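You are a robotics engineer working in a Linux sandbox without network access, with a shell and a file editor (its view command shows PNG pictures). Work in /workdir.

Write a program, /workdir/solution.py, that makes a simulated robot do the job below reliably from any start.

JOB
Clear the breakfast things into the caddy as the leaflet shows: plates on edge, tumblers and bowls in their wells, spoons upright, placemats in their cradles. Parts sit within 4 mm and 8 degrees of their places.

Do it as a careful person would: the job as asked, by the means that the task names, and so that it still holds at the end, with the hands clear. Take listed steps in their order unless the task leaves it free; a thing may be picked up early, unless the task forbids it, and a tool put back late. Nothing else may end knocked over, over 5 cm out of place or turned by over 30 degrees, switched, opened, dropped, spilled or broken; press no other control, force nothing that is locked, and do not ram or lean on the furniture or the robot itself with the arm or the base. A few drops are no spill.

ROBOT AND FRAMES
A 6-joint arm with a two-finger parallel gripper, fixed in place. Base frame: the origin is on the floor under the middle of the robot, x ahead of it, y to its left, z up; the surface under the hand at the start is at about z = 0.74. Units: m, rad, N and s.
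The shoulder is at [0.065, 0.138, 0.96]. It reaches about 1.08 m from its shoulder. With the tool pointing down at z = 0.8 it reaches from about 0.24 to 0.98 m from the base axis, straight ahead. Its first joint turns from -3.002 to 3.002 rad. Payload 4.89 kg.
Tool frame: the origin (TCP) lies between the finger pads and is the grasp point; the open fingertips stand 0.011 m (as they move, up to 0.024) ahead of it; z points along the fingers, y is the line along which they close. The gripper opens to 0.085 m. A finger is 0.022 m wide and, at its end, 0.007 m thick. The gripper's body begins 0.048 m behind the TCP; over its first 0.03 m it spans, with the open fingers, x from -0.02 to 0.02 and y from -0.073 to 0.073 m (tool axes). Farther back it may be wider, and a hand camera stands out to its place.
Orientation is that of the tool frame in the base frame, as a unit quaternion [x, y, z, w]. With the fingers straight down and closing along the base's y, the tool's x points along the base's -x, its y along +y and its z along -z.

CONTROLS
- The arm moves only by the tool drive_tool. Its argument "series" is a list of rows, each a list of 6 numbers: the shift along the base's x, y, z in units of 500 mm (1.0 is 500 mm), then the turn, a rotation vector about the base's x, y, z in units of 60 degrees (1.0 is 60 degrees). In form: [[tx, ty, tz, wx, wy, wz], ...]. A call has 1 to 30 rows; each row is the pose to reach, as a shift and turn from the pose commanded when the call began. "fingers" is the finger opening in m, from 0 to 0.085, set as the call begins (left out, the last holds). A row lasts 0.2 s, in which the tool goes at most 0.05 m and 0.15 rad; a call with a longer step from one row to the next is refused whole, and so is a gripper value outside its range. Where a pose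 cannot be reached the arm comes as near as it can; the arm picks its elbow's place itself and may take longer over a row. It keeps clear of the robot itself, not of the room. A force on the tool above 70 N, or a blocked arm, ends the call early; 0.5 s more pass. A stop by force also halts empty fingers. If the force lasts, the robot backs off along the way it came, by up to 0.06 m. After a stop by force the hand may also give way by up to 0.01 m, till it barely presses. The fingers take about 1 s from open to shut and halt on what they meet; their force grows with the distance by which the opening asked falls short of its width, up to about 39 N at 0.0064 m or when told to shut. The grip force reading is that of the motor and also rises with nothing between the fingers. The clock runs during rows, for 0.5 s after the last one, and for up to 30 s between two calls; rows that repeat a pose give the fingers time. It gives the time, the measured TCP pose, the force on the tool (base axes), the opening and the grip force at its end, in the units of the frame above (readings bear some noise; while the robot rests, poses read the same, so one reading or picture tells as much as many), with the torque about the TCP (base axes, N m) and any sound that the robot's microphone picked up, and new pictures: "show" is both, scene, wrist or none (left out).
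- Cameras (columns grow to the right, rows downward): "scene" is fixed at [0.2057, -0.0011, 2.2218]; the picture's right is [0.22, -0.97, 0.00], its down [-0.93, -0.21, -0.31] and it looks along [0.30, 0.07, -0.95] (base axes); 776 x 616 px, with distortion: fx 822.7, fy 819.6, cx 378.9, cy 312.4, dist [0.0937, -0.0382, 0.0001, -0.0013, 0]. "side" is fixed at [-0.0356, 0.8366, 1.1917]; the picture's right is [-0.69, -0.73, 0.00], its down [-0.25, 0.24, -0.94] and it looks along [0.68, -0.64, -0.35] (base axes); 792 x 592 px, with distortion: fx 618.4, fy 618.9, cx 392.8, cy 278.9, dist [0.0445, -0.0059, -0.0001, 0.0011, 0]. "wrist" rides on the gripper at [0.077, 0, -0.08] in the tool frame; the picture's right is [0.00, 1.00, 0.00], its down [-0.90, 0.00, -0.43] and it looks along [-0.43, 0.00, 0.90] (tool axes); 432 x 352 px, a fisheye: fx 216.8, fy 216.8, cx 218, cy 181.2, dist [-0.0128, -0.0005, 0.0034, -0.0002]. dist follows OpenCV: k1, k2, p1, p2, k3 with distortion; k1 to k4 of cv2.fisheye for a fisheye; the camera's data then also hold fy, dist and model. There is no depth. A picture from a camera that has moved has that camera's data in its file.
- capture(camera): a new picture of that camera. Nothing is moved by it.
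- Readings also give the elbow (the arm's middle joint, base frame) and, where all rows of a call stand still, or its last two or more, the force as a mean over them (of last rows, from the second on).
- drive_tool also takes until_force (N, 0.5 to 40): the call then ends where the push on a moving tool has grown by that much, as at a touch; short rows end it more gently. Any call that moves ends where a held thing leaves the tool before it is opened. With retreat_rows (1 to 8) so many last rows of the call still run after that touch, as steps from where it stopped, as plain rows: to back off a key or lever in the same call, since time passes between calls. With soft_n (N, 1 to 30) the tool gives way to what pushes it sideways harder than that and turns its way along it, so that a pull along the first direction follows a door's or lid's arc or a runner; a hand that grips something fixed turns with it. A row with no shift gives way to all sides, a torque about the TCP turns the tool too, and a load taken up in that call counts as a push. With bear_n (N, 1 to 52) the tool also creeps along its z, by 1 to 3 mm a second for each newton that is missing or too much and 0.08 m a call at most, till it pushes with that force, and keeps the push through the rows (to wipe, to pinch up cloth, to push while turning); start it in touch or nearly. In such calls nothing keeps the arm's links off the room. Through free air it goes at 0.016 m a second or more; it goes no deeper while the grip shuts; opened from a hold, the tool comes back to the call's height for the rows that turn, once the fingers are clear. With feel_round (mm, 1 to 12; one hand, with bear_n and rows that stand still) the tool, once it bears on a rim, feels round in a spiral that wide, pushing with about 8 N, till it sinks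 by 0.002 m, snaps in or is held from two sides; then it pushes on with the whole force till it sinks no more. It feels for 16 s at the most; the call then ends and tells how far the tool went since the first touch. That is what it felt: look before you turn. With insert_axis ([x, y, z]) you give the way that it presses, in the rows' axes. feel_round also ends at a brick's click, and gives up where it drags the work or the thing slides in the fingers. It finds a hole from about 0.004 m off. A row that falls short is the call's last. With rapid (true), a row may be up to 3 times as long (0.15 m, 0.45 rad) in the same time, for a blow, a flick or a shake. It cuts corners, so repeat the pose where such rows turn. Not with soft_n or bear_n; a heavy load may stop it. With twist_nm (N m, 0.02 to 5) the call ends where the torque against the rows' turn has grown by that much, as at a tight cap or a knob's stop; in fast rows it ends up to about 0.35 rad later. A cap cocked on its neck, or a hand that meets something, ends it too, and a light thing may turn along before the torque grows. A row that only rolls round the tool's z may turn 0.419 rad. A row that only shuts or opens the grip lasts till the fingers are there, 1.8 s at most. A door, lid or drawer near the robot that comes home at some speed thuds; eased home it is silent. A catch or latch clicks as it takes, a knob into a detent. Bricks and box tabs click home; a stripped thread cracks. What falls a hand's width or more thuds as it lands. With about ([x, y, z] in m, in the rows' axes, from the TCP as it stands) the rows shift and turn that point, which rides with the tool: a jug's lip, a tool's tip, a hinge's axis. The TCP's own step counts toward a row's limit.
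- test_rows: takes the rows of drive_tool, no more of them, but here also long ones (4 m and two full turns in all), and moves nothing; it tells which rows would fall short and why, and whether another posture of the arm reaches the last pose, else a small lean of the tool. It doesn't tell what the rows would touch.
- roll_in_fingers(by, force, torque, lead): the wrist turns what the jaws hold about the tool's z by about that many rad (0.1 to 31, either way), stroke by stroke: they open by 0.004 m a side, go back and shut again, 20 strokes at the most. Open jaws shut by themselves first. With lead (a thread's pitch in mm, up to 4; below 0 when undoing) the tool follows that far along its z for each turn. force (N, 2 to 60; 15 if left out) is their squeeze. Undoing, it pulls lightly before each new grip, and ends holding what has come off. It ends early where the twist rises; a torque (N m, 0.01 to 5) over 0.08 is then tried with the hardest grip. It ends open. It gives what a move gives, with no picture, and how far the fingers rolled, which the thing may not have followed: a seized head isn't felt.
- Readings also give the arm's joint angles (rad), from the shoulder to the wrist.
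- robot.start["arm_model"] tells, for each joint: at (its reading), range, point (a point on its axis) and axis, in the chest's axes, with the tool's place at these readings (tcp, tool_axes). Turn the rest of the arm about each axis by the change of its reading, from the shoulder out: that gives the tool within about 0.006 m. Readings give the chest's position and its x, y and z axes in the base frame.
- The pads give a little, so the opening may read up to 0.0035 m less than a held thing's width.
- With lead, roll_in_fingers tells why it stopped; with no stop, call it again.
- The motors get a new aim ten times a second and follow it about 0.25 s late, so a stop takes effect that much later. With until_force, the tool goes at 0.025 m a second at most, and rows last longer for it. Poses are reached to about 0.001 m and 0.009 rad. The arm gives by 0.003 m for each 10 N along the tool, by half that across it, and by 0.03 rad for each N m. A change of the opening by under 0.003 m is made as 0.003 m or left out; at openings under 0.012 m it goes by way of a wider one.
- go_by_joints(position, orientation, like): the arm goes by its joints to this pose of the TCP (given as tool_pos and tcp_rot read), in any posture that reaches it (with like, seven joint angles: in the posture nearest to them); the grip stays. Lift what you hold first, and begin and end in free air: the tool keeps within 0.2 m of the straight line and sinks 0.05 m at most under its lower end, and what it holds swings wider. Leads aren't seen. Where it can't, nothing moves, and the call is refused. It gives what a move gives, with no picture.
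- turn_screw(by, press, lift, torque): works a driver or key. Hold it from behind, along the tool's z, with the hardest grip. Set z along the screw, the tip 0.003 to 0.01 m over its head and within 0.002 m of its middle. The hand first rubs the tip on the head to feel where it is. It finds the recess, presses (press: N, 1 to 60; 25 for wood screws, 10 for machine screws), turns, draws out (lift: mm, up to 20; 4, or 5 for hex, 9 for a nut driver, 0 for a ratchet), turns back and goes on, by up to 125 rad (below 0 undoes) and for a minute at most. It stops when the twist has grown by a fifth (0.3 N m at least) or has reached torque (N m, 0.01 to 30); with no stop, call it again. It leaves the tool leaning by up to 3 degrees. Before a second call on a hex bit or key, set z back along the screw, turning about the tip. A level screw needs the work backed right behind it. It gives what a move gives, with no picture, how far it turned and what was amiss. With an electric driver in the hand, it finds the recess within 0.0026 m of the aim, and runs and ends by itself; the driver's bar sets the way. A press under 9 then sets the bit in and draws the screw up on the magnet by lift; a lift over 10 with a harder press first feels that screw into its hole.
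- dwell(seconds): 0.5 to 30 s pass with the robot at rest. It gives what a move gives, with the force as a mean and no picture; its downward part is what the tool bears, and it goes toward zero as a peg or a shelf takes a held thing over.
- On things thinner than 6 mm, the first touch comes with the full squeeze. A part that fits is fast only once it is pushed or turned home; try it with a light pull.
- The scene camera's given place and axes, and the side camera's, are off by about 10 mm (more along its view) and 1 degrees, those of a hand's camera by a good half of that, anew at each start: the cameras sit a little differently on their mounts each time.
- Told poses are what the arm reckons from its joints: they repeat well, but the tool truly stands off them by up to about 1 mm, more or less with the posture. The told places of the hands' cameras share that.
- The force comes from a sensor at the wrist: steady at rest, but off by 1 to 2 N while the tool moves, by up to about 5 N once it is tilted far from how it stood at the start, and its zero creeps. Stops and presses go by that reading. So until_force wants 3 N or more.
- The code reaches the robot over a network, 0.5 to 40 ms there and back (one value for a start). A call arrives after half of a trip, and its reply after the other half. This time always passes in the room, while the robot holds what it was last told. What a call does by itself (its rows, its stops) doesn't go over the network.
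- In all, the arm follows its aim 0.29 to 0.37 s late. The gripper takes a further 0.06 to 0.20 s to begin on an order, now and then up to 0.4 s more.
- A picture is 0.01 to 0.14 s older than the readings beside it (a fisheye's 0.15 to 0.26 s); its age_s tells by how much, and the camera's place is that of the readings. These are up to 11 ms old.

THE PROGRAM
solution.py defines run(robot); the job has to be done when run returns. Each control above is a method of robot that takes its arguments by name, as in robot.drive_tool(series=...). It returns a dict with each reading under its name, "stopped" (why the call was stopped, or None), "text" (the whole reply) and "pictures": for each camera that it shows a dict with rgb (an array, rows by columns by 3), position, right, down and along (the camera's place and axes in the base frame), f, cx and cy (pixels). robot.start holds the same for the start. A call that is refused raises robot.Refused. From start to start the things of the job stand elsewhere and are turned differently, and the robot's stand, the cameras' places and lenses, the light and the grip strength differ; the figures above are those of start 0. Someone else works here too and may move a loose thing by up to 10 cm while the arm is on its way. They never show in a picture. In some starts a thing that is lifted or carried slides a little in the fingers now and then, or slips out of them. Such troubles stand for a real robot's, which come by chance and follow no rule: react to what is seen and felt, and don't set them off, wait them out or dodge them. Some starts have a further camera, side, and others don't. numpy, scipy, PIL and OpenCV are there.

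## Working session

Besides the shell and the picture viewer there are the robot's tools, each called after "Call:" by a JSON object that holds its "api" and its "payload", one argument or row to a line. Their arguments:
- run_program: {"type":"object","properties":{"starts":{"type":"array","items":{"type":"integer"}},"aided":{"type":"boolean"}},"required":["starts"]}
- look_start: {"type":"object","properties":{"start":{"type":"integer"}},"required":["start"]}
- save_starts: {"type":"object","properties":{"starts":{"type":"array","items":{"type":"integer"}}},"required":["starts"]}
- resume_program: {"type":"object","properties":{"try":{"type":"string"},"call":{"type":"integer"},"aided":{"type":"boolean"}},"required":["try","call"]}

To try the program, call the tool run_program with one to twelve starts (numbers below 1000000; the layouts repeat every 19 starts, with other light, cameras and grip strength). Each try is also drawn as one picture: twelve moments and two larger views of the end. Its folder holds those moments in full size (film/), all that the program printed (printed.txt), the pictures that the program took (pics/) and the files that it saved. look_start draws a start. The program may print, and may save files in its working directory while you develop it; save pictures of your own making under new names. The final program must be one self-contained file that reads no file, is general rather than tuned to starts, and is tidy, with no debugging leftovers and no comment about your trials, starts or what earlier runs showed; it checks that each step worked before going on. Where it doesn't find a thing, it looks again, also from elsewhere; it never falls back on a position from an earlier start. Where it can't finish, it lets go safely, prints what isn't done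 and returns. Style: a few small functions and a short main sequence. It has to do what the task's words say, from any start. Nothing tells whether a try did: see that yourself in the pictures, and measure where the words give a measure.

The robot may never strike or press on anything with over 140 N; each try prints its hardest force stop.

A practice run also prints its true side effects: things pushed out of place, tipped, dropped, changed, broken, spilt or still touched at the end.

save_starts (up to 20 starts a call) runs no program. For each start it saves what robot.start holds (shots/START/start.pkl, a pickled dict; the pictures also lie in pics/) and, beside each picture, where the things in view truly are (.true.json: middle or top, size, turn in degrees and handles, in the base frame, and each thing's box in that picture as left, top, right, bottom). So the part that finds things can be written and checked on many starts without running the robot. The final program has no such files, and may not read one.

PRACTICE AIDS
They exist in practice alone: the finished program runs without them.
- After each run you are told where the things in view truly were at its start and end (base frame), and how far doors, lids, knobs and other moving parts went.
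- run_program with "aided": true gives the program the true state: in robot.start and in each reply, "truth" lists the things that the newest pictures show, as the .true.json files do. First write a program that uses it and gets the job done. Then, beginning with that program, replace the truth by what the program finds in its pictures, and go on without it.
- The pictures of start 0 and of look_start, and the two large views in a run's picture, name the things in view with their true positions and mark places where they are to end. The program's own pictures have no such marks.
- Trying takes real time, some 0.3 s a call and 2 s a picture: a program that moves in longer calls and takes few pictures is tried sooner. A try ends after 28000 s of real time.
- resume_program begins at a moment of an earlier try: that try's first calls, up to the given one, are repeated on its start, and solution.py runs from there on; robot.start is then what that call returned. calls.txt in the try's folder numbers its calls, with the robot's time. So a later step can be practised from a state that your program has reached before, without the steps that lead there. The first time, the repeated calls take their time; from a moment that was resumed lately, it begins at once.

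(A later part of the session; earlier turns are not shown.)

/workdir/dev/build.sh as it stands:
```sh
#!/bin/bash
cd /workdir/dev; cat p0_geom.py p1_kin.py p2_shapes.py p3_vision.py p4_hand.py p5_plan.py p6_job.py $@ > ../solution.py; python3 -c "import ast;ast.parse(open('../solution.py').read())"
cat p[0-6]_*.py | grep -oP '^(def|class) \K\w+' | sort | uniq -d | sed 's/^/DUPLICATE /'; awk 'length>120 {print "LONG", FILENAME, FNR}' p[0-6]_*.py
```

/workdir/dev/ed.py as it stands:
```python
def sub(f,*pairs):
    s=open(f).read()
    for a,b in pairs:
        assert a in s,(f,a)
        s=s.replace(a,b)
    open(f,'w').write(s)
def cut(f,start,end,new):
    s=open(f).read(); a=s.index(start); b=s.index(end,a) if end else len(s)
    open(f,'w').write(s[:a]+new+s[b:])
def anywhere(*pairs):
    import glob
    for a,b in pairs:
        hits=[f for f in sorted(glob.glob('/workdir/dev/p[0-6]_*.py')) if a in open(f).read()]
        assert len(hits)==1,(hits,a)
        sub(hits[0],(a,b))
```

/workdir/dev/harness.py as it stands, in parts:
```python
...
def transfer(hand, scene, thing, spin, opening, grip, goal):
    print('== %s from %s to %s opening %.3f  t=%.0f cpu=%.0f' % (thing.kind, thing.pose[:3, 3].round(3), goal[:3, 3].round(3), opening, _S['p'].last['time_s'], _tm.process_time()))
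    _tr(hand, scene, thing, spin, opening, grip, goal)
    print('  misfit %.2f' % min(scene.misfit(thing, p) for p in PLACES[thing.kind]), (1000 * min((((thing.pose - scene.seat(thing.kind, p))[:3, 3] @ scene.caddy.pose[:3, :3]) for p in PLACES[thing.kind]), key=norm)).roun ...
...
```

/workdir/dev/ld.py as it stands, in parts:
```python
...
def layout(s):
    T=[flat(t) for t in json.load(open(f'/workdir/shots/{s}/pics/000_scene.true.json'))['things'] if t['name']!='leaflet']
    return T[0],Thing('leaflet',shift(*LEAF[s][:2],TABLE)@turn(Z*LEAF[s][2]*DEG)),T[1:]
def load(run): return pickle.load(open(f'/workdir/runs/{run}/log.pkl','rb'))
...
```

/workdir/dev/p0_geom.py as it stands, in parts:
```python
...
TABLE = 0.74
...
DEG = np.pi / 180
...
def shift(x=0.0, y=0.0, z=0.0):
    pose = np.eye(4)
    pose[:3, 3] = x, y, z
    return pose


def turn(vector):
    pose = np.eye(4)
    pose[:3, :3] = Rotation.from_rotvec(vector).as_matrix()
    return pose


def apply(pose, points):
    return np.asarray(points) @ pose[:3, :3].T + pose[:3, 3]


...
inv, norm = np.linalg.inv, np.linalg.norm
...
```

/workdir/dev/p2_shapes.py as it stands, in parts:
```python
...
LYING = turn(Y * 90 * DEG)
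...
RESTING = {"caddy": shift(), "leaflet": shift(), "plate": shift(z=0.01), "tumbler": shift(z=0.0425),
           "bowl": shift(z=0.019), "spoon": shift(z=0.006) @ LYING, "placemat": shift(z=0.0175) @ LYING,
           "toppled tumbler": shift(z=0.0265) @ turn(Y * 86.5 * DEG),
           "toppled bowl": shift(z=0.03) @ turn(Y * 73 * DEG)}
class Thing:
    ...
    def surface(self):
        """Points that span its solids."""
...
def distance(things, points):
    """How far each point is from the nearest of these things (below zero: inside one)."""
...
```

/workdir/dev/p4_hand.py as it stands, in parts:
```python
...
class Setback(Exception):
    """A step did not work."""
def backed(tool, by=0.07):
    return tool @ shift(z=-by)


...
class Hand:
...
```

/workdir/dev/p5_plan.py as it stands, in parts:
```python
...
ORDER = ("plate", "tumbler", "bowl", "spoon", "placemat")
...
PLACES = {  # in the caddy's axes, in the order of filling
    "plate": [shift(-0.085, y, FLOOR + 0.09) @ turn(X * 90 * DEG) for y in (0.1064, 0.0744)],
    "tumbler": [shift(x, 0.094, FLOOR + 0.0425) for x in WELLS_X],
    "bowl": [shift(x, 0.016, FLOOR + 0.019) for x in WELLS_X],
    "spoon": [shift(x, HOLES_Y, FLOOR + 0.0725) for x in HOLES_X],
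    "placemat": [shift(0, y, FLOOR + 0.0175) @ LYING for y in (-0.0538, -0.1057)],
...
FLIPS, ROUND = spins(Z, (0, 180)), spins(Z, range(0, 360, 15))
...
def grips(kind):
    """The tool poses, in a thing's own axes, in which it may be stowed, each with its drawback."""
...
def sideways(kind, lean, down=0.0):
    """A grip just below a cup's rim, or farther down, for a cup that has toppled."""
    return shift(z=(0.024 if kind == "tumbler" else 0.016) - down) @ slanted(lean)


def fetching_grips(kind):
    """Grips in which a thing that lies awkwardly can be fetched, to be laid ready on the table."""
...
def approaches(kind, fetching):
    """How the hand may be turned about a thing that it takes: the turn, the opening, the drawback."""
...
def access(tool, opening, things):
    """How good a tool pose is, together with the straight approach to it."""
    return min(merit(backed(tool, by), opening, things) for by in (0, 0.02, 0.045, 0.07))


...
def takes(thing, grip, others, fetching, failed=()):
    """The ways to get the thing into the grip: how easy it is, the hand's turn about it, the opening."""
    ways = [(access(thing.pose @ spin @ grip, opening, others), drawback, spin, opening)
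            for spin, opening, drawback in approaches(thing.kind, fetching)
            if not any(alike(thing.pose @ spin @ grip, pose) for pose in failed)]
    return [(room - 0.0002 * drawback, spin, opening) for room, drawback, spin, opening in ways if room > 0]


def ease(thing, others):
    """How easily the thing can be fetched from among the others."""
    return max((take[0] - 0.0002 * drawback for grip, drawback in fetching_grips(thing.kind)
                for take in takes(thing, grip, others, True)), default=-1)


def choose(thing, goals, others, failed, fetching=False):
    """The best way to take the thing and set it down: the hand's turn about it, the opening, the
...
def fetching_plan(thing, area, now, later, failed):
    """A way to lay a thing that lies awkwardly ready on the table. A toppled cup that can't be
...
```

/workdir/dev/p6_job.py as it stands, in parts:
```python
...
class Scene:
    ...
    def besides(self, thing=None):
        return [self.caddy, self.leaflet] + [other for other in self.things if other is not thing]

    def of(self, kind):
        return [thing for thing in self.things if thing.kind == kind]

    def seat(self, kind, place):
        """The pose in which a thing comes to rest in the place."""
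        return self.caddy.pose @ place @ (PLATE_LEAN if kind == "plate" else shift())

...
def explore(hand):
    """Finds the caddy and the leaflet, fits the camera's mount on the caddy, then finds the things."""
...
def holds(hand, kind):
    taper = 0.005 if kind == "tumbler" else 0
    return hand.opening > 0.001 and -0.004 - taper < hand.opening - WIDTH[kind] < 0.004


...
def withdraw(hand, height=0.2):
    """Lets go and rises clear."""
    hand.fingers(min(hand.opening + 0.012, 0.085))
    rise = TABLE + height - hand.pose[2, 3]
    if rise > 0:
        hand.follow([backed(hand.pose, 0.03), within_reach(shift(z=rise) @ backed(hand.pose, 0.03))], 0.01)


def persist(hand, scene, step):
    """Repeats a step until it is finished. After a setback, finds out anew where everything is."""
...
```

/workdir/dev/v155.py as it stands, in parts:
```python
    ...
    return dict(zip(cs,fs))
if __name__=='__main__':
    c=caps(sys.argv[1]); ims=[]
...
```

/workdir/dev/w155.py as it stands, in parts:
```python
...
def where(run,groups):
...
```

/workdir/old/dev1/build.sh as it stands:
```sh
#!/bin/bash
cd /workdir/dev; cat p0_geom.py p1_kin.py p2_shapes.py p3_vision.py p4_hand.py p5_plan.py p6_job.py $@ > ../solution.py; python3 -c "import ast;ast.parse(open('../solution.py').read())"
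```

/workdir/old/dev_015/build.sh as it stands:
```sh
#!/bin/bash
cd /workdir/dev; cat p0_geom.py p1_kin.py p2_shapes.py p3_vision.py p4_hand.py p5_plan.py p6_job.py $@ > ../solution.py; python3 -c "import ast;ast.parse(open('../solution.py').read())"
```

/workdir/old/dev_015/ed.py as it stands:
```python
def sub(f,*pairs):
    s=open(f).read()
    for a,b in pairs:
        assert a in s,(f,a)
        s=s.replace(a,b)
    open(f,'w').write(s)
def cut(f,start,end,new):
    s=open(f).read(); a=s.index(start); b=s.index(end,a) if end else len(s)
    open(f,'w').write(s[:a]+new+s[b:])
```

```bash
cd /workdir/dev; cat > sfall.py <<'E'
exec(open('ld.py').read())
import sys
def height(things,xy):
    zs=np.arange(0,0.2,0.001); P=np.concatenate([np.repeat(xy[:,None],len(zs),1),np.broadcast_to((TABLE+zs)[None,:,None],(len(xy),len(zs),1))],-1)
    return P,zs
def settle(things,x,y,a):
    s=np.linspace(-.0675,.07,29); r=np.where(s<0.012,0.006,0.003); u=np.array([np.cos(a),np.sin(a)])
    P,zs=height(things,np.array([x,y])+s[:,None]*u)
    ins=(distance(things,P)<r[:,None]-1e-4)|(zs[None]<r[:,None])
    h=zs[len(zs)-1-np.argmax(ins[:,::-1],1)]+0.001
    best=None
    for i in np.where(s<0.0)[0]:
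        for j in np.where(s>=0.0)[0]:
            m=(h[j]-h[i])/(s[j]-s[i]); c=h[i]-m*s[i]
            if best is None or c>best[0]+1e-9: best=(c,m)
    c,m=best
    if abs(m)>0.7 or c>0.07: return None
    return Thing('spoon',shift(x,y,TABLE+c)@turn(Z*a)@turn(-Y*np.arctan(m))@LYING)
def cases(n,seed=0):
    rng=np.random.default_rng(seed); out=[]
    while len(out)<n:
        s=int(rng.integers(19)); C,L,T=layout(s)
        sc=Scene(C,L); sc.things=[Thing(k,sc.seat(k,p)) for k in ORDER[:3] for p in PLACES[k]]
        if rng.random()<.5: sc.things.append(Thing('spoon',sc.seat('spoon',PLACES['spoon'][0])))
        p=apply(C.pose,(rng.uniform(-.22,.12),rng.uniform(-.16,.05),0))
        sp=settle(sc.besides(),p[0],p[1],rng.uniform(0,6.283))
        if sp is not None: out.append((s,[(t.kind,t.pose) for t in sc.besides()],sp.pose))
    return out
if __name__=='__main__':
    if not os.path.exists('sfall.pkl'): pickle.dump(cases(200),open('sfall.pkl','wb'))
    K=pickle.load(open('sfall.pkl','rb')); bad=[]; t0=time.time()
    for i,(s,th,p) in enumerate(K):
        th=[Thing(*t) for t in th]; sp=Thing('spoon',p)
        ok=any(takes(sp,g,th,True) for g,_ in fetching_grips('spoon'))
        if not ok:
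            bad.append(i); print(i,s,(1000*apply(inv(th[0].pose),p[:3,3])).round(0),p[:3,2]@th[0].pose[:3,:3],flush=True)
    print(len(bad),'of',len(K),time.time()-t0); pickle.dump(bad,open('sfall_bad.pkl','wb'))
E
timeout 560 python3 sfall.py
```

```text
0 of 200 16.738817930221558
```

```bash
cd /workdir/dev; cat > /tmp/a.py <<'E'
__name__='x'
exec(open('sfall.py').read())
K=pickle.load(open('sfall.pkl','rb'))
for s,th,p in K[:25]:
    th=[Thing(*t) for t in th]; sp=Thing('spoon',p)
    print(s,(1000*apply(inv(th[0].pose),p[:3,3])).round(0),p[:3,2]@th[0].pose[:3,:3],'%.4f'%ease(sp,th), sum(len(takes(sp,g,th,True)) for g,_ in fetching_grips('spoon')))
C,L,p=pickle.load(open('s169.pkl','rb'))
sc=Scene(Thing('caddy',C),Thing('leaflet',L)); sc.things=[Thing(k,sc.seat(k,q)) for k in ORDER[:3] for q in PLACES[k]]
sp=Thing('spoon',p); print(p.round(3))
for th,n in ((sc.besides(),'all'),([sc.caddy],'caddy'),(sc.besides()[1:],'rest')):
    print(n,max(access(p@spin@g,o,th) for g,_ in fetching_grips('spoon') for spin,o,_ in approaches('spoon',True)))
E
python3 /tmp/a.py
```

```text
16 [-206. -157.   22.] [0.88 0.41 0.24] 0.0267 479
12 [-14.  -7.  56.] [ 0.2  -0.83 -0.52] 0.0104 282
10 [-219.   20.    6.] [-0.18  0.98  0.  ] 0.0202 157
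17 [-160.   21.   53.] [0.96 0.07 0.29] 0.0047 55
1 [-210. -134.    6.] [ 0.88 -0.48  0.  ] 0.0261 445
5 [-11. -79.  16.] [0.02 1.   0.  ] 0.0072 245
15 [  1. -15.  43.] [-0.53 -0.75 -0.39] 0.0106 282
18 [ 25. -50.  28.] [-0.89 -0.41 -0.22] 0.0102 307
8 [ 98. -85.  36.] [-0.98 -0.19 -0.07] 0.0085 418
9 [-18. -89.  16.] [-0.67 -0.74  0.  ] 0.0072 237
6 [  -8. -142.   13.] [0.87 0.48 0.1 ] 0.0045 217
6 [ -82. -118.   23.] [-0.51  0.83  0.24] -0.0121 52
11 [   8. -118.   16.] [-0.32 -0.95  0.  ] 0.0072 229
11 [-184.  -28.   15.] [-0.4  -0.9  -0.17] 0.0078 102
7 [-50. -71.  26.] [ 0.71 -0.68 -0.18] 0.0184 378
8 [103. -63.  46.] [-0.21 -0.96 -0.19] 0.0239 474
7 [ 47. -73.  26.] [ 0.99 -0.04  0.15] 0.0162 408
9 [  97. -136.   34.] [ 0.96 -0.18 -0.2 ] 0.0076 375
18 [-215.   21.    6.] [0.07 1.   0.  ] 0.0197 211
15 [-37. -67.  16.] [0.34 0.94 0.  ] 0.0071 299
13 [ -11. -154.    6.] [ 0.98 -0.19  0.  ] 0.0086 267
0 [ 38. -52.  26.] [-0.92  0.35 -0.18] 0.0119 234
5 [-197.  -88.   11.] [-0.42 -0.9  -0.12] 0.0046 193
1 [ -29. -106.   16.] [-1.    0.05  0.  ] 0.0068 414
3 [-178.  -99.   26.] [ 0.51 -0.81  0.28] 0.0132 288
[[-0.01  0.34  0.94  0.74]
 [-0.03  0.94 -0.34  0.1 ]
 [-1.   -0.03  0.    0.76]
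 [ 0.    0.    0.    1.  ]]
all -0.0004994318000039692
caddy -0.0004994318000039692
rest 0.02724870633503896
```

```bash
cd /workdir/dev; cat > sfall2.py <<'E'
__name__='x'
exec(open('sfall.py').read())
def cases2(n,seed=1):
    rng=np.random.default_rng(seed); out=[]
    while len(out)<n:
        s=int(rng.integers(19)); C,L,T=layout(s)
        sc=Scene(C,L); sc.things=[Thing(k,sc.seat(k,p)) for k in ORDER[:3] for p in PLACES[k]]
        if rng.random()<.5: sc.things.append(Thing('spoon',sc.seat('spoon',PLACES['spoon'][0])))
        for _ in range(30):
            x,y=rng.uniform(-.26,.22),rng.uniform(-.18,.2)
            z=0.0168 if abs(x)<.18 and abs(y)<.132 else .006
            sp=Thing('spoon',C.pose@shift(x,y,z)@turn(Z*rng.uniform(0,6.283))@LYING)
            d=distance(sc.besides(),sp.surface()).min()
            if -0.0002<d<0.012:
                out.append((s,[(t.kind,t.pose) for t in sc.besides()],sp.pose)); break
    return out
if not os.path.exists('sfall2.pkl'): pickle.dump(cases2(400),open('sfall2.pkl','wb'))
K=pickle.load(open('sfall2.pkl','rb')); bad=[]; t0=time.time()
for i,(s,th,p) in enumerate(K):
    th=[Thing(*t) for t in th]; sp=Thing('spoon',p)
    ok=any(takes(sp,g,th,True) for g,_ in fetching_grips('spoon'))
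    if not ok:
        bad.append(i); print(i,s,(1000*apply(inv(th[0].pose),p[:3,3])).round(0),p[:3,2]@th[0].pose[:3,:3],'r %.2f'%norm(p[:2,3]),'leaf %.3f'%distance(th[1:2],p[None,:3,3])[0],flush=True)
print(len(bad),'of',len(K),time.time()-t0)
E
timeout 560 python3 sfall2.py
```

```text
2 11 [181. 134.   6.] [ 0.75 -0.66  0.  ] r 0.45 leaf 0.466
26 12 [-123.  -93.   17.] [ 0.14 -0.99  0.  ] r 0.66 leaf 0.314
43 13 [-126.  -93.   17.] [-0.02 -1.    0.  ] r 0.69 leaf 0.359
53 6 [ 160. -105.   17.] [ 0.99 -0.12  0.  ] r 0.62 leaf 0.360
60 3 [-195.  103.    6.] [-0.44 -0.9   0.  ] r 0.86 leaf 0.227
61 4 [ 31. 154.   6.] [-0.99 -0.1   0.  ] r 0.88 leaf 0.082
75 7 [-174.  147.    6.] [0.72 0.7  0.  ] r 0.81 leaf 0.244
85 4 [-183.  157.    6.] [0.47 0.88 0.  ] r 0.94 leaf 0.237
92 8 [-204.   84.    6.] [-0.25  0.97  0.  ] r 0.34 leaf 0.461
97 9 [-148.  -13.   17.] [-0.99  0.16  0.  ] r 0.52 leaf 0.311
100 4 [-116.  158.    6.] [-0.98  0.19  0.  ] r 0.92 leaf 0.175
106 1 [ 168. -113.   17.] [0.29 0.96 0.  ] r 0.55 leaf 0.353
112 0 [-160.  -68.   17.] [-0.98  0.18  0.  ] r 0.83 leaf 0.084
125 10 [  6. -21.  17.] [ 0.44 -0.9   0.  ] r 0.62 leaf 0.257
154 3 [-110.  -43.   17.] [-0.99  0.11  0.  ] r 0.69 leaf 0.317
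183 14 [-202.   99.    6.] [-0.07  1.    0.  ] r 0.80 leaf 0.146
196 16 [-69.  39.  17.] [1.   0.01 0.  ] r 0.67 leaf 0.204
210 15 [ -1. 157.   6.] [-1.   -0.08  0.  ] r 0.87 leaf 0.039
232 14 [ -92. -103.   17.] [ 0.95 -0.3   0.  ] r 0.58 leaf 0.338
253 3 [ 46. 163.   6.] [0.95 0.33 0.  ] r 0.89 leaf 0.109
263 15 [-62. 148.   6.] [1.   0.05 0.  ] r 0.87 leaf 0.061
273 15 [-116.  -96.   17.] [ 0.24 -0.97  0.  ] r 0.65 leaf 0.305
279 13 [129. 165.   6.] [ 0.96 -0.27  0.  ] r 0.92 leaf 0.082
288 9 [ 131. -110.   17.] [-0.38  0.92  0.  ] r 0.45 leaf 0.350
290 9 [-86. -40.  17.] [0.99 0.15 0.  ] r 0.48 leaf 0.308
296 7 [ 112. -113.   17.] [ 1.   -0.04  0.  ] r 0.46 leaf 0.405
297 8 [126. 151.   6.] [1.   0.08 0.  ] r 0.66 leaf 0.185
313 6 [-113. -124.   17.] [0.02 1.   0.  ] r 0.58 leaf 0.390
318 17 [  6. -24.  17.] [ 0.05 -1.    0.  ] r 0.62 leaf 0.228
323 0 [-140.  -31.   17.] [ 0.99 -0.16  0.  ] r 0.80 leaf 0.107
344 7 [-190.  111.    6.] [0.26 0.97 0.  ] r 0.79 leaf 0.281
360 3 [ 162. -122.   17.] [1.   0.05 0.  ] r 0.61 leaf 0.405
390 12 [ 10. 178.   6.] [-0.98 -0.18  0.  ] r 0.91 leaf 0.023
33 of 400 99.00924777984619
```

```bash
cd /workdir/dev; cat > /tmp/e.py <<'E'
exec(open('/workdir/dev/ed.py').read())
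anywhere(
("""        holds.append((inv(LYING) @ shift(-0.006) @ tool, abs(lean) / 2 + roll ** 2 / 4))
    return holds
""","""        holds += [(inv(LYING) @ shift(along - 0.006) @ tool, abs(lean) / 2 + roll ** 2 / 4 - 2000 * along)
                  for along in ((0, -0.026, -0.052) if abs(roll) <= 10 else (0,))]
    return holds
"""),
("def approaches(kind, fetching):","def approaches(kind, grip, fetching):"),
("""        ways += [(shift(z=-0.006) @ turn(X * skew * DEG) @ shift(z=0.006), 0.02 + 0.0005 * abs(skew), 4 * abs(skew))
""","""        pads = shift(z=apply(grip, 0.012 * Z)[2])
        ways += [(pads @ turn(X * skew * DEG) @ inv(pads), 0.02 + 0.0005 * abs(skew), 4 * abs(skew))
"""),
("in approaches(thing.kind, fetching)","in approaches(thing.kind, grip, fetching)"))
E
python3 /tmp/e.py; timeout 560 python3 sfall2.py
```

```text
60 3 [-195.  103.    6.] [-0.44 -0.9   0.  ] r 0.86 leaf 0.227
92 8 [-204.   84.    6.] [-0.25  0.97  0.  ] r 0.34 leaf 0.461
97 9 [-148.  -13.   17.] [-0.99  0.16  0.  ] r 0.52 leaf 0.311
100 4 [-116.  158.    6.] [-0.98  0.19  0.  ] r 0.92 leaf 0.175
125 10 [  6. -21.  17.] [ 0.44 -0.9   0.  ] r 0.62 leaf 0.257
196 16 [-69.  39.  17.] [1.   0.01 0.  ] r 0.67 leaf 0.204
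210 15 [ -1. 157.   6.] [-1.   -0.08  0.  ] r 0.87 leaf 0.039
253 3 [ 46. 163.   6.] [0.95 0.33 0.  ] r 0.89 leaf 0.109
263 15 [-62. 148.   6.] [1.   0.05 0.  ] r 0.87 leaf 0.061
297 8 [126. 151.   6.] [1.   0.08 0.  ] r 0.66 leaf 0.185
318 17 [  6. -24.  17.] [ 0.05 -1.    0.  ] r 0.62 leaf 0.228
389 11 [-96. 180.   6.] [0.81 0.58 0.  ] r 0.31 leaf 0.478
390 12 [ 10. 178.   6.] [-0.98 -0.18  0.  ] r 0.91 leaf 0.023
13 of 400 109.31072044372559
```

```bash
cd /workdir/dev; cat > mfall.py <<'E'
__name__='x'
exec(open('sfall.py').read())
def settle_mat(things,x,y,a):
    s=np.linspace(-.135,.135,41); r=np.full(41,.0175); u=np.array([np.cos(a),np.sin(a)])
    P,zs=height(things,np.array([x,y])+s[:,None]*u)
    ins=(distance(things,P)<r[:,None]-1e-4)|(zs[None]<r[:,None])
    h=zs[len(zs)-1-np.argmax(ins[:,::-1],1)]+0.001
    best=None
    for i in np.where(s<0.0)[0]:
        for j in np.where(s>=0.0)[0]:
            m=(h[j]-h[i])/(s[j]-s[i]); c=h[i]-m*s[i]
            if best is None or c>best[0]+1e-9: best=(c,m)
    c,m=best
    if abs(m)>0.35 or c>0.07: return None
    return Thing('placemat',shift(x,y,TABLE+c)@turn(Z*a)@turn(-Y*np.arctan(m))@LYING)
def cases3(n,seed=2):
    rng=np.random.default_rng(seed); out=[]
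    while len(out)<n:
        s=int(rng.integers(19)); C,L,T=layout(s)
        sc=Scene(C,L); sc.things=[Thing(k,sc.seat(k,p)) for k in ORDER[:4] for p in PLACES[k]]
        if rng.random()<.5: sc.things.append(Thing('placemat',sc.seat('placemat',PLACES['placemat'][0])))
        p=apply(C.pose,(rng.uniform(-.3,.3),rng.uniform(-.2,0.0),0))
        sp=settle_mat(sc.besides(),p[0],p[1],np.radians(yaw(C.pose)+rng.normal()*12))
        if sp is not None: out.append((s,[(t.kind,t.pose) for t in sc.besides()],sp.pose))
    return out
if not os.path.exists('mfall.pkl'): pickle.dump(cases3(300),open('mfall.pkl','wb'))
K=pickle.load(open('mfall.pkl','rb')); bad=[]; t0=time.time()
for i,(s,th,p) in enumerate(K):
    th=[Thing(*t) for t in th]; sp=Thing('placemat',p)
    ok=any(takes(sp,g,th,True) for g,_ in fetching_grips('placemat'))
    if not ok:
        bad.append(i); print(i,s,len(th),(1000*apply(inv(th[0].pose),p[:3,3])).round(0),p[:3,2]@th[0].pose[:3,:3],'r %.2f'%norm(p[:2,3]),'leaf %.3f'%distance(th[1:2],p[None,:3,3])[0],flush=True)
print(len(bad),'of',len(K),time.time()-t0)
E
timeout 560 python3 mfall.py
```

```text
9 6 10 [-26. -20.  64.] [0.96 0.25 0.09] r 0.68 leaf 0.285
10 8 10 [ 55. -47.  48.] [ 1.   -0.06  0.04] r 0.63 leaf 0.180
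23 18 11 [-32. -39.  67.] [0.99 0.17 0.01] r 0.61 leaf 0.283
55 15 11 [ -37. -156.   18.] [ 1.   -0.05  0.  ] r 0.57 leaf 0.350
89 1 10 [ -77. -160.   18.] [ 1.   -0.04  0.  ] r 0.49 leaf 0.388
128 1 11 [ 55. -91.  45.] [0.99 0.06 0.08] r 0.55 leaf 0.326
157 16 11 [-51. -37.  61.] [0.97 0.02 0.24] r 0.60 leaf 0.282
195 7 10 [-52. -49.  42.] [ 0.99 -0.03 -0.1 ] r 0.58 leaf 0.362
269 2 11 [-63. -98.  43.] [ 0.99  0.02 -0.11] r 0.54 leaf 0.400
290 3 11 [-116.  -90.   51.] [ 1.    0.05 -0.03] r 0.65 leaf 0.367
10 of 300 4.672040939331055
```

```bash
cd /workdir/dev; cat > /tmp/e.py <<'E'
exec(open('/workdir/dev/ed.py').read())
anywhere(
("""    if kind != "spoon":
        downs = {"tumbler": (0, 0.02), "bowl": (0,)}.get(kind, ())
        return ([(grip @ flip, drawback) for grip, drawback in grips(kind) for flip in FLIPS]
                + [(sideways(kind, lean * s, down), lean + 2000 * down)
                   for lean, s, down in product(range(45, 121, 15), (-1, 1), downs)])
""","""    usual = [(grip @ flip, drawback) for grip, drawback in grips(kind) for flip in FLIPS]
    if kind == "placemat":
        return [(shift(z=along) @ backed(grip, by), drawback + 2000 * along + 10000 * by)
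                for (grip, drawback), along, by in product(usual, (0, 0.035), (0, 0.006))]
    if kind != "spoon":
        downs = {"tumbler": (0, 0.02), "bowl": (0,)}.get(kind, ())
        return usual + [(sideways(kind, lean * s, down), lean + 2000 * down)
                        for lean, s, down in product(range(45, 121, 15), (-1, 1), downs)]
"""))
E
python3 /tmp/e.py; timeout 560 python3 mfall.py
```

```text
157 16 11 [-51. -37.  61.] [0.97 0.02 0.24] r 0.60 leaf 0.282
1 of 300 4.647441864013672
```

```bash
cd /workdir/dev; cat > cfall.py <<'E'
__name__='x'
exec(open('sfall.py').read())
def cases4(aspect,n,seed=3):
    rng=np.random.default_rng(seed); out=[]; kind=aspect.split()[-1]
    while len(out)<n:
        s=int(rng.integers(19)); C,L,T=layout(s)
        sc=Scene(C,L); sc.things=[Thing(k,sc.seat(k,p)) for k in ORDER[:ORDER.index(kind)] for p in PLACES[k]]
        if rng.random()<.5: sc.things.append(Thing(kind,sc.seat(kind,PLACES[kind][0])))
        for _ in range(30):
            x,y=rng.uniform(-.3,.3),rng.uniform(-.25,.25)
            z=0.0118 if abs(x)<.18 and abs(y)<.132 else 0
            sp=Thing(kind,C.pose@shift(x,y,z)@turn(Z*rng.uniform(0,6.283))@RESTING[aspect])
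            pts=sp.surface(); pts[:,2]=np.maximum(pts[:,2],TABLE+z+0.001)
            d=distance(sc.besides(),pts).min(); pts[:,2]=np.maximum(pts[:,2],TABLE+z+.012*(z>0)); d2=distance(sc.besides(),pts).min()
            if -0.0002<d and d2<0.0125:
                out.append((s,[(t.kind,t.pose) for t in sc.besides()],sp.pose)); break
    return out
for aspect in sys.argv[1:]:
    kind=aspect.split()[-1]; f='cfall_%s.pkl'%aspect.replace(' ','_')
    if not os.path.exists(f): pickle.dump(cases4(aspect,100),open(f,'wb'))
    K=pickle.load(open(f,'rb')); bad=[]; t0=time.time()
    for i,(s,th,p) in enumerate(K):
        th=[Thing(*t) for t in th]; sp=Thing(kind,p)
        ok=any(takes(sp,g,th,True) for g,_ in fetching_grips(kind))
        if not ok:
            bad.append(i); print(i,s,len(th),(1000*apply(inv(th[0].pose),p[:3,3])).round(0),p[:3,2]@th[0].pose[:3,:3],'r %.2f'%norm(p[:2,3]),'leaf %.3f'%distance(th[1:2],p[None,:3,3])[0],flush=True)
    print(aspect,len(bad),'of',len(K),time.time()-t0)
E
timeout 560 python3 cfall.py tumbler bowl plate > /tmp/c1.txt & timeout 560 python3 cfall.py "toppled tumbler" "toppled bowl" > /tmp/c2.txt; wait; cat /tmp/c1.txt /tmp/c2.txt
```

```text
46 8 4 [-210.  102.   42.] [0. 0. 1.] r 0.33 leaf 0.474
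59 3 5 [-41. 170.  42.] [0. 0. 1.] r 0.90 leaf 0.103
tumbler 2 of 100 25.88553786277771
21 13 6 [-23. 176.  19.] [0. 0. 1.] r 0.94 leaf 0.081
37 8 6 [-225.   93.   19.] [0. 0. 1.] r 0.32 leaf 0.484
42 12 6 [-52. 171.  19.] [0. 0. 1.] r 0.91 leaf 0.044
bowl 3 of 100 25.139822483062744
plate 0 of 100 11.55936598777771
31 3 5 [-51. 240.  26.] [ 0.98 -0.21  0.06] r 0.97 leaf 0.035
47 2 4 [ 58. 173.  26.] [-0.92 -0.39  0.06] r 0.81 leaf 0.115
55 12 4 [-99. 168.  26.] [0.97 0.22 0.06] r 0.91 leaf 0.057
56 8 4 [-222.  132.   26.] [ 0.1  -0.99  0.06] r 0.31 leaf 0.494
63 4 5 [-229.   99.   26.] [-0.2   0.98  0.06] r 0.91 leaf 0.304
89 8 5 [-194.  158.   26.] [-0.7  -0.71  0.06] r 0.34 leaf 0.475
toppled tumbler 6 of 100 92.71328353881836
8 1 6 [ 22. 179.  30.] [-0.61 -0.74  0.29] r 0.82 leaf 0.058
10 12 6 [-132.  193.   30.] [0.23 0.93 0.29] r 0.94 leaf 0.041
12 14 6 [115. 190.  30.] [0.11 0.95 0.29] r 0.85 leaf 0.038
17 2 6 [-66. -55.  42.] [-0.77  0.56  0.29] r 0.59 leaf 0.359
23 13 6 [-23. 176.  30.] [ 0.36 -0.89  0.29] r 0.94 leaf 0.084
32 10 6 [-95. 167.  30.] [0.77 0.57 0.29] r 0.82 leaf 0.093
34 3 6 [-64. 241.  30.] [-0.49  0.82  0.29] r 0.97 leaf 0.043
40 6 6 [110. 221.  30.] [-0.87  0.41  0.29] r 0.93 leaf 0.042
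43 6 7 [-222.  132.   30.] [ 0.1  -0.95  0.29] r 0.85 leaf 0.226
55 12 7 [-102.  177.   30.] [-0.9  -0.34  0.29] r 0.92 leaf 0.050
64 14 6 [-30. 200.  30.] [-0.15  0.94  0.29] r 0.86 leaf 0.039
72 3 6 [152. 181.  30.] [-0.92 -0.26  0.29] r 0.91 leaf 0.106
77 5 6 [ 53. 173.  30.] [ 0.71 -0.64  0.29] r 0.78 leaf 0.053
87 14 6 [ 64. 190.  30.] [-0.86 -0.41  0.29] r 0.85 leaf 0.042
99 9 6 [  6. 167.  30.] [-0.94 -0.16  0.29] r 0.69 leaf 0.087
toppled bowl 15 of 100 86.87671995162964
```

```bash
cd /workdir/dev; cat > gtest.py <<'E'


_fg = fetching_grips
def run(robot):
    global fetching_grips
    hand = Hand(robot)
    scene = explore(hand)
    C = scene.caddy.pose
    rng = np.random.default_rng(int(1e7 * abs(hand.mount[0])))

    def truth(kind, pose):
        r = robot.capture(camera="scene")
        d = [np.array(t["centre"]) - pose[:3, 3] for t in r["truth"] if kind in t["name"]]
        return (1000 * min(d, key=norm)).round(1) if d else None

    def forced(kind, test, goals, tag):
        global fetching_grips
        def step(_):
            global fetching_grips
            fetching_grips = lambda k: [g for g in _fg(k) if test(g[0])]
            try:
                for thing in sorted(scene.of(kind), key=lambda t: norm((t.pose - C)[:2, 3])):
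                    others = scene.besides(thing)
                    plan = choose(thing, goals, others, [], True) if goals else fetching_plan(thing, hand.area, others, others, [])
                    if plan:
                        transfer(hand, scene, thing, *plan)
                        print("Not", tag, "ok, off", truth(kind, plan[3]), "grip z %.3f" % plan[2][2, 3])
                        return True
                print("Not", tag, "no plan")
                return True
            finally:
                fetching_grips = _fg
        persist(hand, scene, step)

    tipz = lambda g: apply(g, 0.012 * Z)[2]
    forced("spoon", lambda g: tipz(g) < -0.045, [], "spoon far end")
    forced("placemat", lambda g: g[2, 3] > 0.04 and abs(g[0, 3]) > 0.0145, [], "mat shallow off-centre")
    forced("placemat", lambda g: g[2, 3] > 0.04 and abs(g[0, 3]) < 0.0145, [], "mat off-centre")
    spots = [(-0.1214, -0.037, 149.5), (-0.126, -0.093, 270), (-0.11, -0.047, 173.7), (-0.092, -0.103, -17.5), (0.131, -0.11, 112.4)]
    for i in rng.permutation(len(spots))[:2]:
        x, y, a = spots[i]
        goal = C @ shift(x, y, 0.0175) @ turn(Z * a * DEG) @ LYING
        forced("spoon", lambda g: True, [goal], "spoon into %d" % i)
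        scene.doubt = goal[:3, 3]
        forced("spoon", lambda g: True, [], "spoon out of %d" % i)
    withdraw(hand, 0.3)
E
python3 - <<'E'
exec(open('/workdir/dev/ld.py').read())
for g,d in fetching_grips('placemat')[:24]: print(g[:3,3].round(4)*1000,d)
E
./build.sh gtest.py harness.py
```

```text
[-12.3   0.   20. ] 0
[-18.3   0.   20. ] 60.0
[-12.3   0.   55. ] 70.0
[-18.3   0.   55. ] 130.0
[-12.3   0.   20. ] 0
[-18.3   0.   20. ] 60.0
[-12.3   0.   55. ] 70.0
[-18.3   0.   55. ] 130.0
[-11.9   0.   16.8] 15
[-17.7   0.   15.3] 75.0
[-11.9   0.   51.8] 85.0
[-17.7   0.   50.3] 145.0
[-11.9   0.   16.8] 15
[-17.7   0.   15.3] 75.0
[-11.9   0.   51.8] 85.0
[-17.7   0.   50.3] 145.0
[-10.7   0.   13.8] 30
[-15.9   0.   10.8] 90.0
[-10.7   0.   48.8] 100.0
[-15.9   0.   45.8] 160.0
[-10.7   0.   13.8] 30
[-15.9   0.   10.8] 90.0
[-10.7   0.   48.8] 100.0
[-15.9   0.   45.8] 160.0
```

Call:
{"api": "run_program", "payload": {
  "starts": [17,12,9],
  "aided": true
}}

```text
start 17: the program ran to its end; ended at 1074 s after 405 calls; force stops 0; side effects: none; picture: runs/057_start17/film.png
truly, at the start (base frame, m): clearing caddy middle [0.626, 0.039, 0.784], turned -169.0 degrees; breakfast plate middle [0.51, 0.325, 0.75], turned -92.0 degrees; steel curry bowl middle [0.681, 0.32, 0.759], turned -85.0 degrees; steel tumbler middle [0.572, 0.549, 0.782], turned 22.0 degrees; breakfast spoon middle [0.826, 0.298, 0.746], turned 62.0 degrees; rolled placemat middle [0.575, 0.462, 0.757], turned 0.0 degrees; breakfast plate middle [0.524, -0.302, 0.75], turned -90.0 degrees; steel curry bowl middle [0.689, -0.204, 0.759], turned -91.0 degrees; steel tumbler middle [0.673, -0.349, 0.782], turned -58.0 degrees; breakfast spoon middle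 [0.801, -0.312, 0.746], turned -89.0 degrees; rolled placemat middle [0.591, -0.458, 0.757], turned -10.0 degrees
truly, at the end (base frame, m): clearing caddy middle [0.632, 0.042, 0.784], turned -170.0 degrees; breakfast plate middle [0.51, 0.325, 0.75], turned -92.0 degrees; steel curry bowl middle [0.681, 0.32, 0.759], turned -85.0 degrees; steel tumbler middle [0.572, 0.549, 0.782], turned 22.0 degrees; breakfast spoon middle [0.84, 0.271, 0.746], turned 106.0 degrees; rolled placemat middle [0.6, 0.449, 0.757], turned 0.0 degrees; breakfast plate middle [0.524, -0.302, 0.75], turned -90.0 degrees; steel curry bowl middle [0.689, -0.204, 0.759], turned -91.0 degrees; steel tumbler middle [0.673, -0.349, 0.782], turned -58.0 degrees; breakfast spoon middle [0.801, -0.312, 0.746], turned -89.0 degrees; rolled placemat middle [0.591, -0.458, 0.757], turned -10.0 degrees; leaflet middle [0.945, -0.053, 0.873], turned -88.0 degrees
Not spoon far end ok, off [-1.  1.  0.] grip z -0.058 x1
Not mat shallow off-centre ok, off [ 0.  -0.  -0.5] grip z 0.055 x1
Not mat off-centre ok, off [ 0.  -1.  -0.5] grip z 0.055 x1
Looking again: the spoon did not go in x6
Not spoon out of 3 ok, off [1. 1. 0.] grip z -0.006 x1
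Not spoon into 1 ok, off [3.3 1.6 0.5] grip z -0.032 x1
Looking again: the fingers did not get hold of the spoon x4
Not spoon out of 1 ok, off [0. 1. 0.] grip z -0.031 x1

start 12: the program ran to its end; ended at 659 s after 247 calls; force stops 0; side effects: none; picture: runs/057_start12/film.png
truly, at the start (base frame, m): clearing caddy middle [0.731, 0.068, 0.784], turned -88.0 degrees; breakfast plate middle [0.622, 0.377, 0.75], turned -88.0 degrees; steel curry bowl middle [0.778, 0.352, 0.759], turned -85.0 degrees; steel tumbler middle [0.783, 0.451, 0.782], turned -92.0 degrees; breakfast spoon middle [0.872, 0.384, 0.746], turned 79.0 degrees; rolled placemat middle [0.729, 0.563, 0.757], turned -16.0 degrees; breakfast plate middle [0.6, -0.235, 0.75], turned 89.0 degrees; steel curry bowl middle [0.759, -0.177, 0.759], turned -77.0 degrees; steel tumbler middle [0.776, -0.28, 0.782], turned 28.0 degrees; breakfast spoon middle [0.851, -0.247, 0.746], turned -92.0 degrees; rolled placemat middle [0.71, -0.418, 0.757], turned 17.0 degrees
truly, at the end (base frame, m): clearing caddy middle [0.73, 0.067, 0.784], turned -87.0 degrees; breakfast plate middle [0.622, 0.377, 0.75], turned -88.0 degrees; steel curry bowl middle [0.778, 0.352, 0.759], turned -85.0 degrees; steel tumbler middle [0.783, 0.451, 0.782], turned -92.0 degrees; breakfast spoon middle [0.749, -0.272, 0.746], turned -135.0 degrees; rolled placemat middle [0.729, 0.563, 0.757], turned -16.0 degrees; breakfast plate middle [0.6, -0.235, 0.75], turned 89.0 degrees; steel curry bowl middle [0.759, -0.177, 0.759], turned -77.0 degrees; steel tumbler middle [0.85, -0.275, 0.782], turned 31.0 degrees; breakfast spoon middle [0.93, 0.33, 0.746], turned -105.0 degrees; rolled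 placemat middle [0.75, -0.36, 0.757], turned 15.0 degrees; leaflet middle [1.023, 0.01, 0.873], turned -98.0 degrees
Not spoon far end ok, off [-1. -1.  0.] grip z -0.057 x1
Not mat shallow off-centre ok, off [ 0.  -1.  -0.5] grip z 0.055 x1
Not mat off-centre ok, off [ 0.  -0.  -0.5] grip z 0.055 x1
Looking again: the spoon did not go in x2
Looking again: the spoon may not be where it was put x1
Not spoon into 4 ok, off [ 3.4 -3.4  0.5] grip z -0.058 x1
Not spoon out of 4 ok, off [-1. -2.  0.] grip z -0.049 x1
Not spoon into 1 no plan x1
Not spoon out of 1 ok, off [ 0. -0.  0.] grip z -0.003 x1

start 9: the program ran to its end; ended at 1254 s after 460 calls; force stops 0; side effects: none; picture: runs/057_start9/film.png
truly, at the start (base frame, m): clearing caddy middle [0.52, -0.022, 0.784], turned -87.0 degrees; breakfast plate middle [0.457, 0.274, 0.75], turned -90.0 degrees; steel curry bowl middle [0.608, 0.231, 0.759], turned -92.0 degrees; steel tumbler middle [0.458, 0.515, 0.782], turned -30.0 degrees; breakfast spoon middle [0.782, 0.23, 0.746], turned 105.0 degrees; rolled placemat middle [0.562, 0.406, 0.757], turned 1.0 degrees; breakfast plate middle [0.442, -0.337, 0.75], turned 173.0 degrees; steel curry bowl middle [0.634, -0.298, 0.759], turned -89.0 degrees; steel tumbler middle [0.521, -0.569, 0.782], turned -9.0 degrees; breakfast spoon middle [0.715, -0.343, 0.746], turned -82.0 degrees; rolled placemat middle [0.533, -0.49, 0.757], turned -2.0 degrees; leaflet middle [0.862, -0.247, 0.873], turned -91.0 degrees
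truly, at the end (base frame, m): clearing caddy middle [0.524, -0.02, 0.784], turned -89.0 degrees; breakfast plate middle [0.457, 0.274, 0.75], turned -90.0 degrees; steel curry bowl middle [0.608, 0.23, 0.759], turned -92.0 degrees; steel tumbler middle [0.458, 0.515, 0.782], turned -30.0 degrees; breakfast spoon middle [0.691, 0.301, 0.746], turned 75.0 degrees; rolled placemat middle [0.571, 0.42, 0.757], turned 0.0 degrees; breakfast plate middle [0.442, -0.337, 0.75], turned 173.0 degrees; steel curry bowl middle [0.634, -0.298, 0.759], turned -89.0 degrees; steel tumbler middle [0.521, -0.569, 0.782], turned -9.0 degrees; breakfast spoon middle [0.715, -0.343, 0.746], turned -82.0 degrees; rolled placemat middle [0.533, -0.49, 0.757], turned -2.0 degrees
Not spoon far end ok, off [1. 1. 0.] grip z -0.058 x1
Not mat shallow off-centre ok, off [ 0.  -0.  -0.5] grip z 0.055 x1
Not mat off-centre ok, off [ 1.  -0.  -0.5] grip z 0.055 x1
Looking again: the spoon may not be where it was put x2
Not spoon into 2 ok, off [-0.3  0.7 13.5] grip z -0.031 x1
Not spoon out of 2 ok, off [-3.  5.  0.] grip z -0.032 x1
Looking again: stopped in row 3: the held thing left the tool; the commanded pose is now the measured one x1
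Looking again: the spoon did not go in x6
Looking again: stopped in row 20: the held thing left the tool; the commanded pose is now the measured one x1
Not spoon out of 3 ok, off [1. 1. 0.] grip z -0.006 x1
```

```bash
cd /workdir/runs/057_start17; grep -n -E "^==|^Look|^Not|feel short|\[call|fit revise caddy" trace.txt | tail -60 | cut -c1-200
```

```text
79:  feel short 25.8 deliver
80:Looking again: the spoon did not go in
85:  fit revise caddy n1 share 0.88 sight 0.30 moved [-0.2 -1.   0. ] 0.1deg err [0.6 0.8 0. ]
92:== spoon from [0.81  0.272 0.746] to [0.696 0.158 0.758] opening 0.022  t=268 cpu=69
99:    [call 124] stopped in row 23: the force on the tool changed by as much as was ask F=[-0.2, 0.7, 1.6] w=0.0119
100:  feel short 26.4 deliver
101:Looking again: the spoon did not go in
106:  fit revise caddy n1 share 0.87 sight 0.30 moved [-0.3  0.3  0. ] 0.1deg err [0.9 0.4 0. ]
113:== spoon from [0.81  0.273 0.746] to [0.696 0.158 0.758] opening 0.022  t=350 cpu=85
120:    [call 153] stopped in row 24: the force on the tool changed by as much as was ask F=[-0.2, 0.7, 1.0] w=0.0119
121:  feel short 26.1 deliver
122:Looking again: the spoon did not go in
127:  fit revise caddy n1 share 0.86 sight 0.29 moved [ 0.3 -0.1  0. ] 0.0deg err [0.6 0.5 0. ]
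134:== spoon from [0.81  0.273 0.746] to [0.696 0.158 0.758] opening 0.022  t=432 cpu=100
141:    [call 182] stopped in row 25: the force on the tool changed by as much as was ask F=[0.3, 0.5, 0.7] w=0.0119
142:  feel short 25.1 deliver
143:Looking again: the spoon did not go in
148:  fit revise caddy n1 share 0.86 sight 0.30 moved [ 0.1 -0.2  0. ] 0.1deg err [0.4 0.7 0. ]
155:== spoon from [0.811 0.273 0.746] to [0.696 0.158 0.758] opening 0.022  t=515 cpu=116
162:    [call 211] stopped in row 25: the force on the tool changed by as much as was ask F=[0.0, 1.2, 1.3] w=0.0119
163:  feel short 23.2 deliver
164:Looking again: the spoon did not go in
169:  fit revise caddy n1 share 0.87 sight 0.29 moved [-0.4  0.1  0. ] 0.1deg err [0.9 0.7 0. ]
176:== spoon from [0.811 0.273 0.746] to [0.696 0.158 0.758] opening 0.022  t=598 cpu=131
183:    [call 240] stopped in row 25: the force on the tool changed by as much as was ask F=[-0.7, 1.2, 1.8] w=0.0119
184:  feel short 24.0 deliver
185:Looking again: the spoon did not go in
190:  fit revise caddy n2 share 0.92 sight 1.45 moved [1.  0.9 0. ] 0.1deg err [-0.1 -0.2  0. ]
197:== spoon from [0.81  0.274 0.746] to [0.84  0.27  0.746] opening 0.022  t=681 cpu=157
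204:  feel short 1.9 deliver
209:Not spoon out of 3 ok, off [1. 1. 0.] grip z -0.006
210:== spoon from [0.84  0.27  0.746] to [0.732 0.154 0.758] opening 0.022  t=744 cpu=163
218:    [call 289] stopped in row 11: the force on the tool changed by as much as was ask F=[-0.8, -0.2, 0.1] w=0.0119
219:  feel short 2.1 deliver
224:Not spoon into 1 ok, off [3.3 1.6 0.5] grip z -0.032
229:  fit revise caddy n2 share 0.92 sight 1.36 moved [3.2 1.1 0. ] 0.4deg err [-0.3 -0.3  0. ]
235:== spoon from [0.735 0.156 0.758] to [0.84  0.27  0.746] opening 0.022  t=802 cpu=175
238:    [call 310] stopped in row 15: the force on the tool changed by as much as was ask F=[-0.3, -0.1, 1.5] w=0.0216
239:  feel short 20.7 grasp
240:Looking again: the fingers did not get hold of the spoon
245:  fit revise caddy n2 share 0.92 sight 1.34 moved [-0.4  0.1  0. ] 0.0deg err [ 0.1 -0.5  0. ]
251:== spoon from [0.734 0.156 0.758] to [0.84  0.27  0.746] opening 0.022  t=854 cpu=185
254:    [call 330] stopped in row 15: the force on the tool changed by as much as was ask F=[-0.9, -0.4, 0.8] w=0.022
255:  feel short 20.9 grasp
256:Looking again: the fingers did not get hold of the spoon
261:  fit revise caddy n2 share 0.93 sight 1.34 moved [ 0.2 -0.1  0. ] 0.1deg err [-0.  -0.3  0. ]
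267:== spoon from [0.734 0.156 0.758] to [0.84  0.27  0.746] opening 0.022  t=906 cpu=194
270:    [call 350] stopped in row 19: the force on the tool changed by as much as was ask F=[-0.8, -0.5, 0.9] w=0.0223
271:  feel short 6.2 grasp
272:Looking again: the fingers did not get hold of the spoon
277:  fit revise caddy n2 share 0.92 sight 1.36 moved [1.9 0.7 0. ] 0.3deg err [ 0. -0.  0.]
283:== spoon from [0.736 0.157 0.758] to [0.84  0.27  0.746] opening 0.022  t=959 cpu=204
286:    [call 370] stopped in row 15: the force on the tool changed by as much as was ask F=[0.6, -0.6, 1.1] w=0.0216
287:  feel short 20.7 grasp
288:Looking again: the fingers did not get hold of the spoon
293:  fit revise caddy n2 share 0.92 sight 1.34 moved [0.2 0.3 0. ] 0.0deg err [-0.2 -0.3  0. ]
299:== spoon from [0.737 0.157 0.758] to [0.84  0.27  0.746] opening 0.022  t=1011 cpu=215
302:    [call 390] stopped in row 19: the force on the tool changed by as much as was ask F=[-0.9, -0.7, -0.4] w=0.0223
303:  feel short 2.9 grasp
312:Not spoon out of 1 ok, off [0. 1. 0.] grip z -0.031
```

```bash
cd /workdir/dev; cat > gtest2.py <<'E'


_fill, _done = fill, []
def fill(hand, scene, kind, place, allowed):
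    if kind == "spoon" and not _done:
        goal = scene.caddy.pose @ shift(-0.1214, -0.037, 0.0175) @ turn(Z * 149.5 * DEG) @ LYING
        for thing in sorted(scene.of(kind), key=lambda t: norm((t.pose - goal)[:2, 3])):
            plan = choose(thing, [goal], scene.besides(thing), [], True)
            if plan:
                _done.append(1)
                transfer(hand, scene, thing, *plan)
                scene.things.remove(thing)
                raise Setback("test: laid in the cradle")
        _done.append(0); print("Not laid")
    return _fill(hand, scene, kind, place, allowed)
E
./build.sh gtest2.py harness.py
```

```text
(no output)
```

Call:
{"api": "run_program", "payload": {
  "starts": [17,5],
  "aided": true
}}

```text
start 17: the program ran to its end; ended at 958 s after 429 calls; force stops 0; side effects: none; picture: runs/058_start17/film.png
truly, at the start (base frame, m): clearing caddy middle [0.626, 0.039, 0.784], turned -169.0 degrees; breakfast plate middle [0.51, 0.325, 0.75], turned -92.0 degrees; steel curry bowl middle [0.681, 0.32, 0.759], turned -85.0 degrees; steel tumbler middle [0.572, 0.549, 0.782], turned 22.0 degrees; breakfast spoon middle [0.826, 0.298, 0.746], turned 62.0 degrees; rolled placemat middle [0.575, 0.462, 0.757], turned 0.0 degrees; breakfast plate middle [0.524, -0.302, 0.75], turned -90.0 degrees; steel curry bowl middle [0.689, -0.204, 0.759], turned -91.0 degrees; steel tumbler middle [0.673, -0.349, 0.782], turned -58.0 degrees; breakfast spoon middle [0.801, -0.312, 0.746], turned -89.0 degrees; rolled placemat middle [0.591, -0.458, 0.757], turned -10.0 degrees
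truly, at the end (base frame, m): clearing caddy middle [0.626, 0.039, 0.784], turned -169.0 degrees; breakfast plate middle [0.73, -0.053, 0.841], turned -161.0 degrees; steel curry bowl middle [0.572, 0.014, 0.771], turned -90.0 degrees; steel tumbler middle [0.586, -0.065, 0.794], turned 17.0 degrees; breakfast spoon middle [0.67, 0.039, 0.824], turned -70.0 degrees; rolled placemat middle [0.607, 0.142, 0.769], turned 11.0 degrees; breakfast plate middle [0.723, -0.022, 0.841], turned 8.0 degrees; steel curry bowl middle [0.494, -0.002, 0.771], turned -93.0 degrees; steel tumbler middle [0.509, -0.078, 0.794], turned -63.0 degrees; breakfast spoon middle [0.749, 0.056, 0.824], turned -70.0 degrees; rolled placemat middle [0.616, 0.091, 0.769], turned 10.0 degrees; leaflet middle [0.945, -0.053, 0.873], turned -88.0 degrees
Looking again: the spoon may not be where it was put x1

start 5: the program ran to its end; ended at 1304 s after 555 calls; force stops 0; side effects: none; picture: runs/058_start5/film.png
truly, at the start (base frame, m): clearing caddy middle [0.608, 0.12, 0.784], turned -90.0 degrees; breakfast plate middle [0.491, 0.422, 0.75], turned -7.0 degrees; steel curry bowl middle [0.852, 0.259, 0.759], turned 87.0 degrees; steel tumbler middle [0.692, 0.423, 0.782], turned -82.0 degrees; breakfast spoon middle [0.788, 0.44, 0.746], turned 119.0 degrees; rolled placemat middle [0.548, 0.598, 0.757], turned 3.0 degrees; breakfast plate middle [0.525, -0.185, 0.75], turned -20.0 degrees; steel curry bowl middle [0.692, -0.142, 0.759], turned -94.0 degrees; steel tumbler middle [0.692, -0.24, 0.782], turned -69.0 degrees; breakfast spoon middle [0.774, -0.204, 0.746], turned -95.0 degrees; rolled placemat middle [0.575, -0.349, 0.757], turned -1.0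 degrees
truly, at the end (base frame, m): clearing caddy middle [0.607, 0.121, 0.784], turned -90.0 degrees; breakfast plate middle [0.717, 0.207, 0.841], turned 80.0 degrees; steel curry bowl middle [0.622, 0.065, 0.771], turned 129.0 degrees; steel tumbler middle [0.702, 0.062, 0.794], turned -81.0 degrees; breakfast spoon middle [0.615, 0.246, 0.824], turned -14.0 degrees; rolled placemat middle [0.502, 0.122, 0.769], turned 90.0 degrees; breakfast plate middle [0.684, 0.205, 0.841], turned -94.0 degrees; steel curry bowl middle [0.623, -0.016, 0.771], turned -91.0 degrees; steel tumbler middle [0.7, -0.014, 0.794], turned -60.0 degrees; breakfast spoon middle [0.614, 0.165, 0.824], turned 2.0 degrees; rolled placemat middle [0.555, 0.121, 0.769], turned 90.0 degrees
Looking again: the spoon may not be where it was put x1
Looking again: the fingers did not get hold of the spoon x4
Looking again: stopped in row 3: the held thing left the tool; the commanded pose is now the measured one x1
Looking again: stopped in row 4: the held thing left the tool; the commanded pose is now the measured one x2
```

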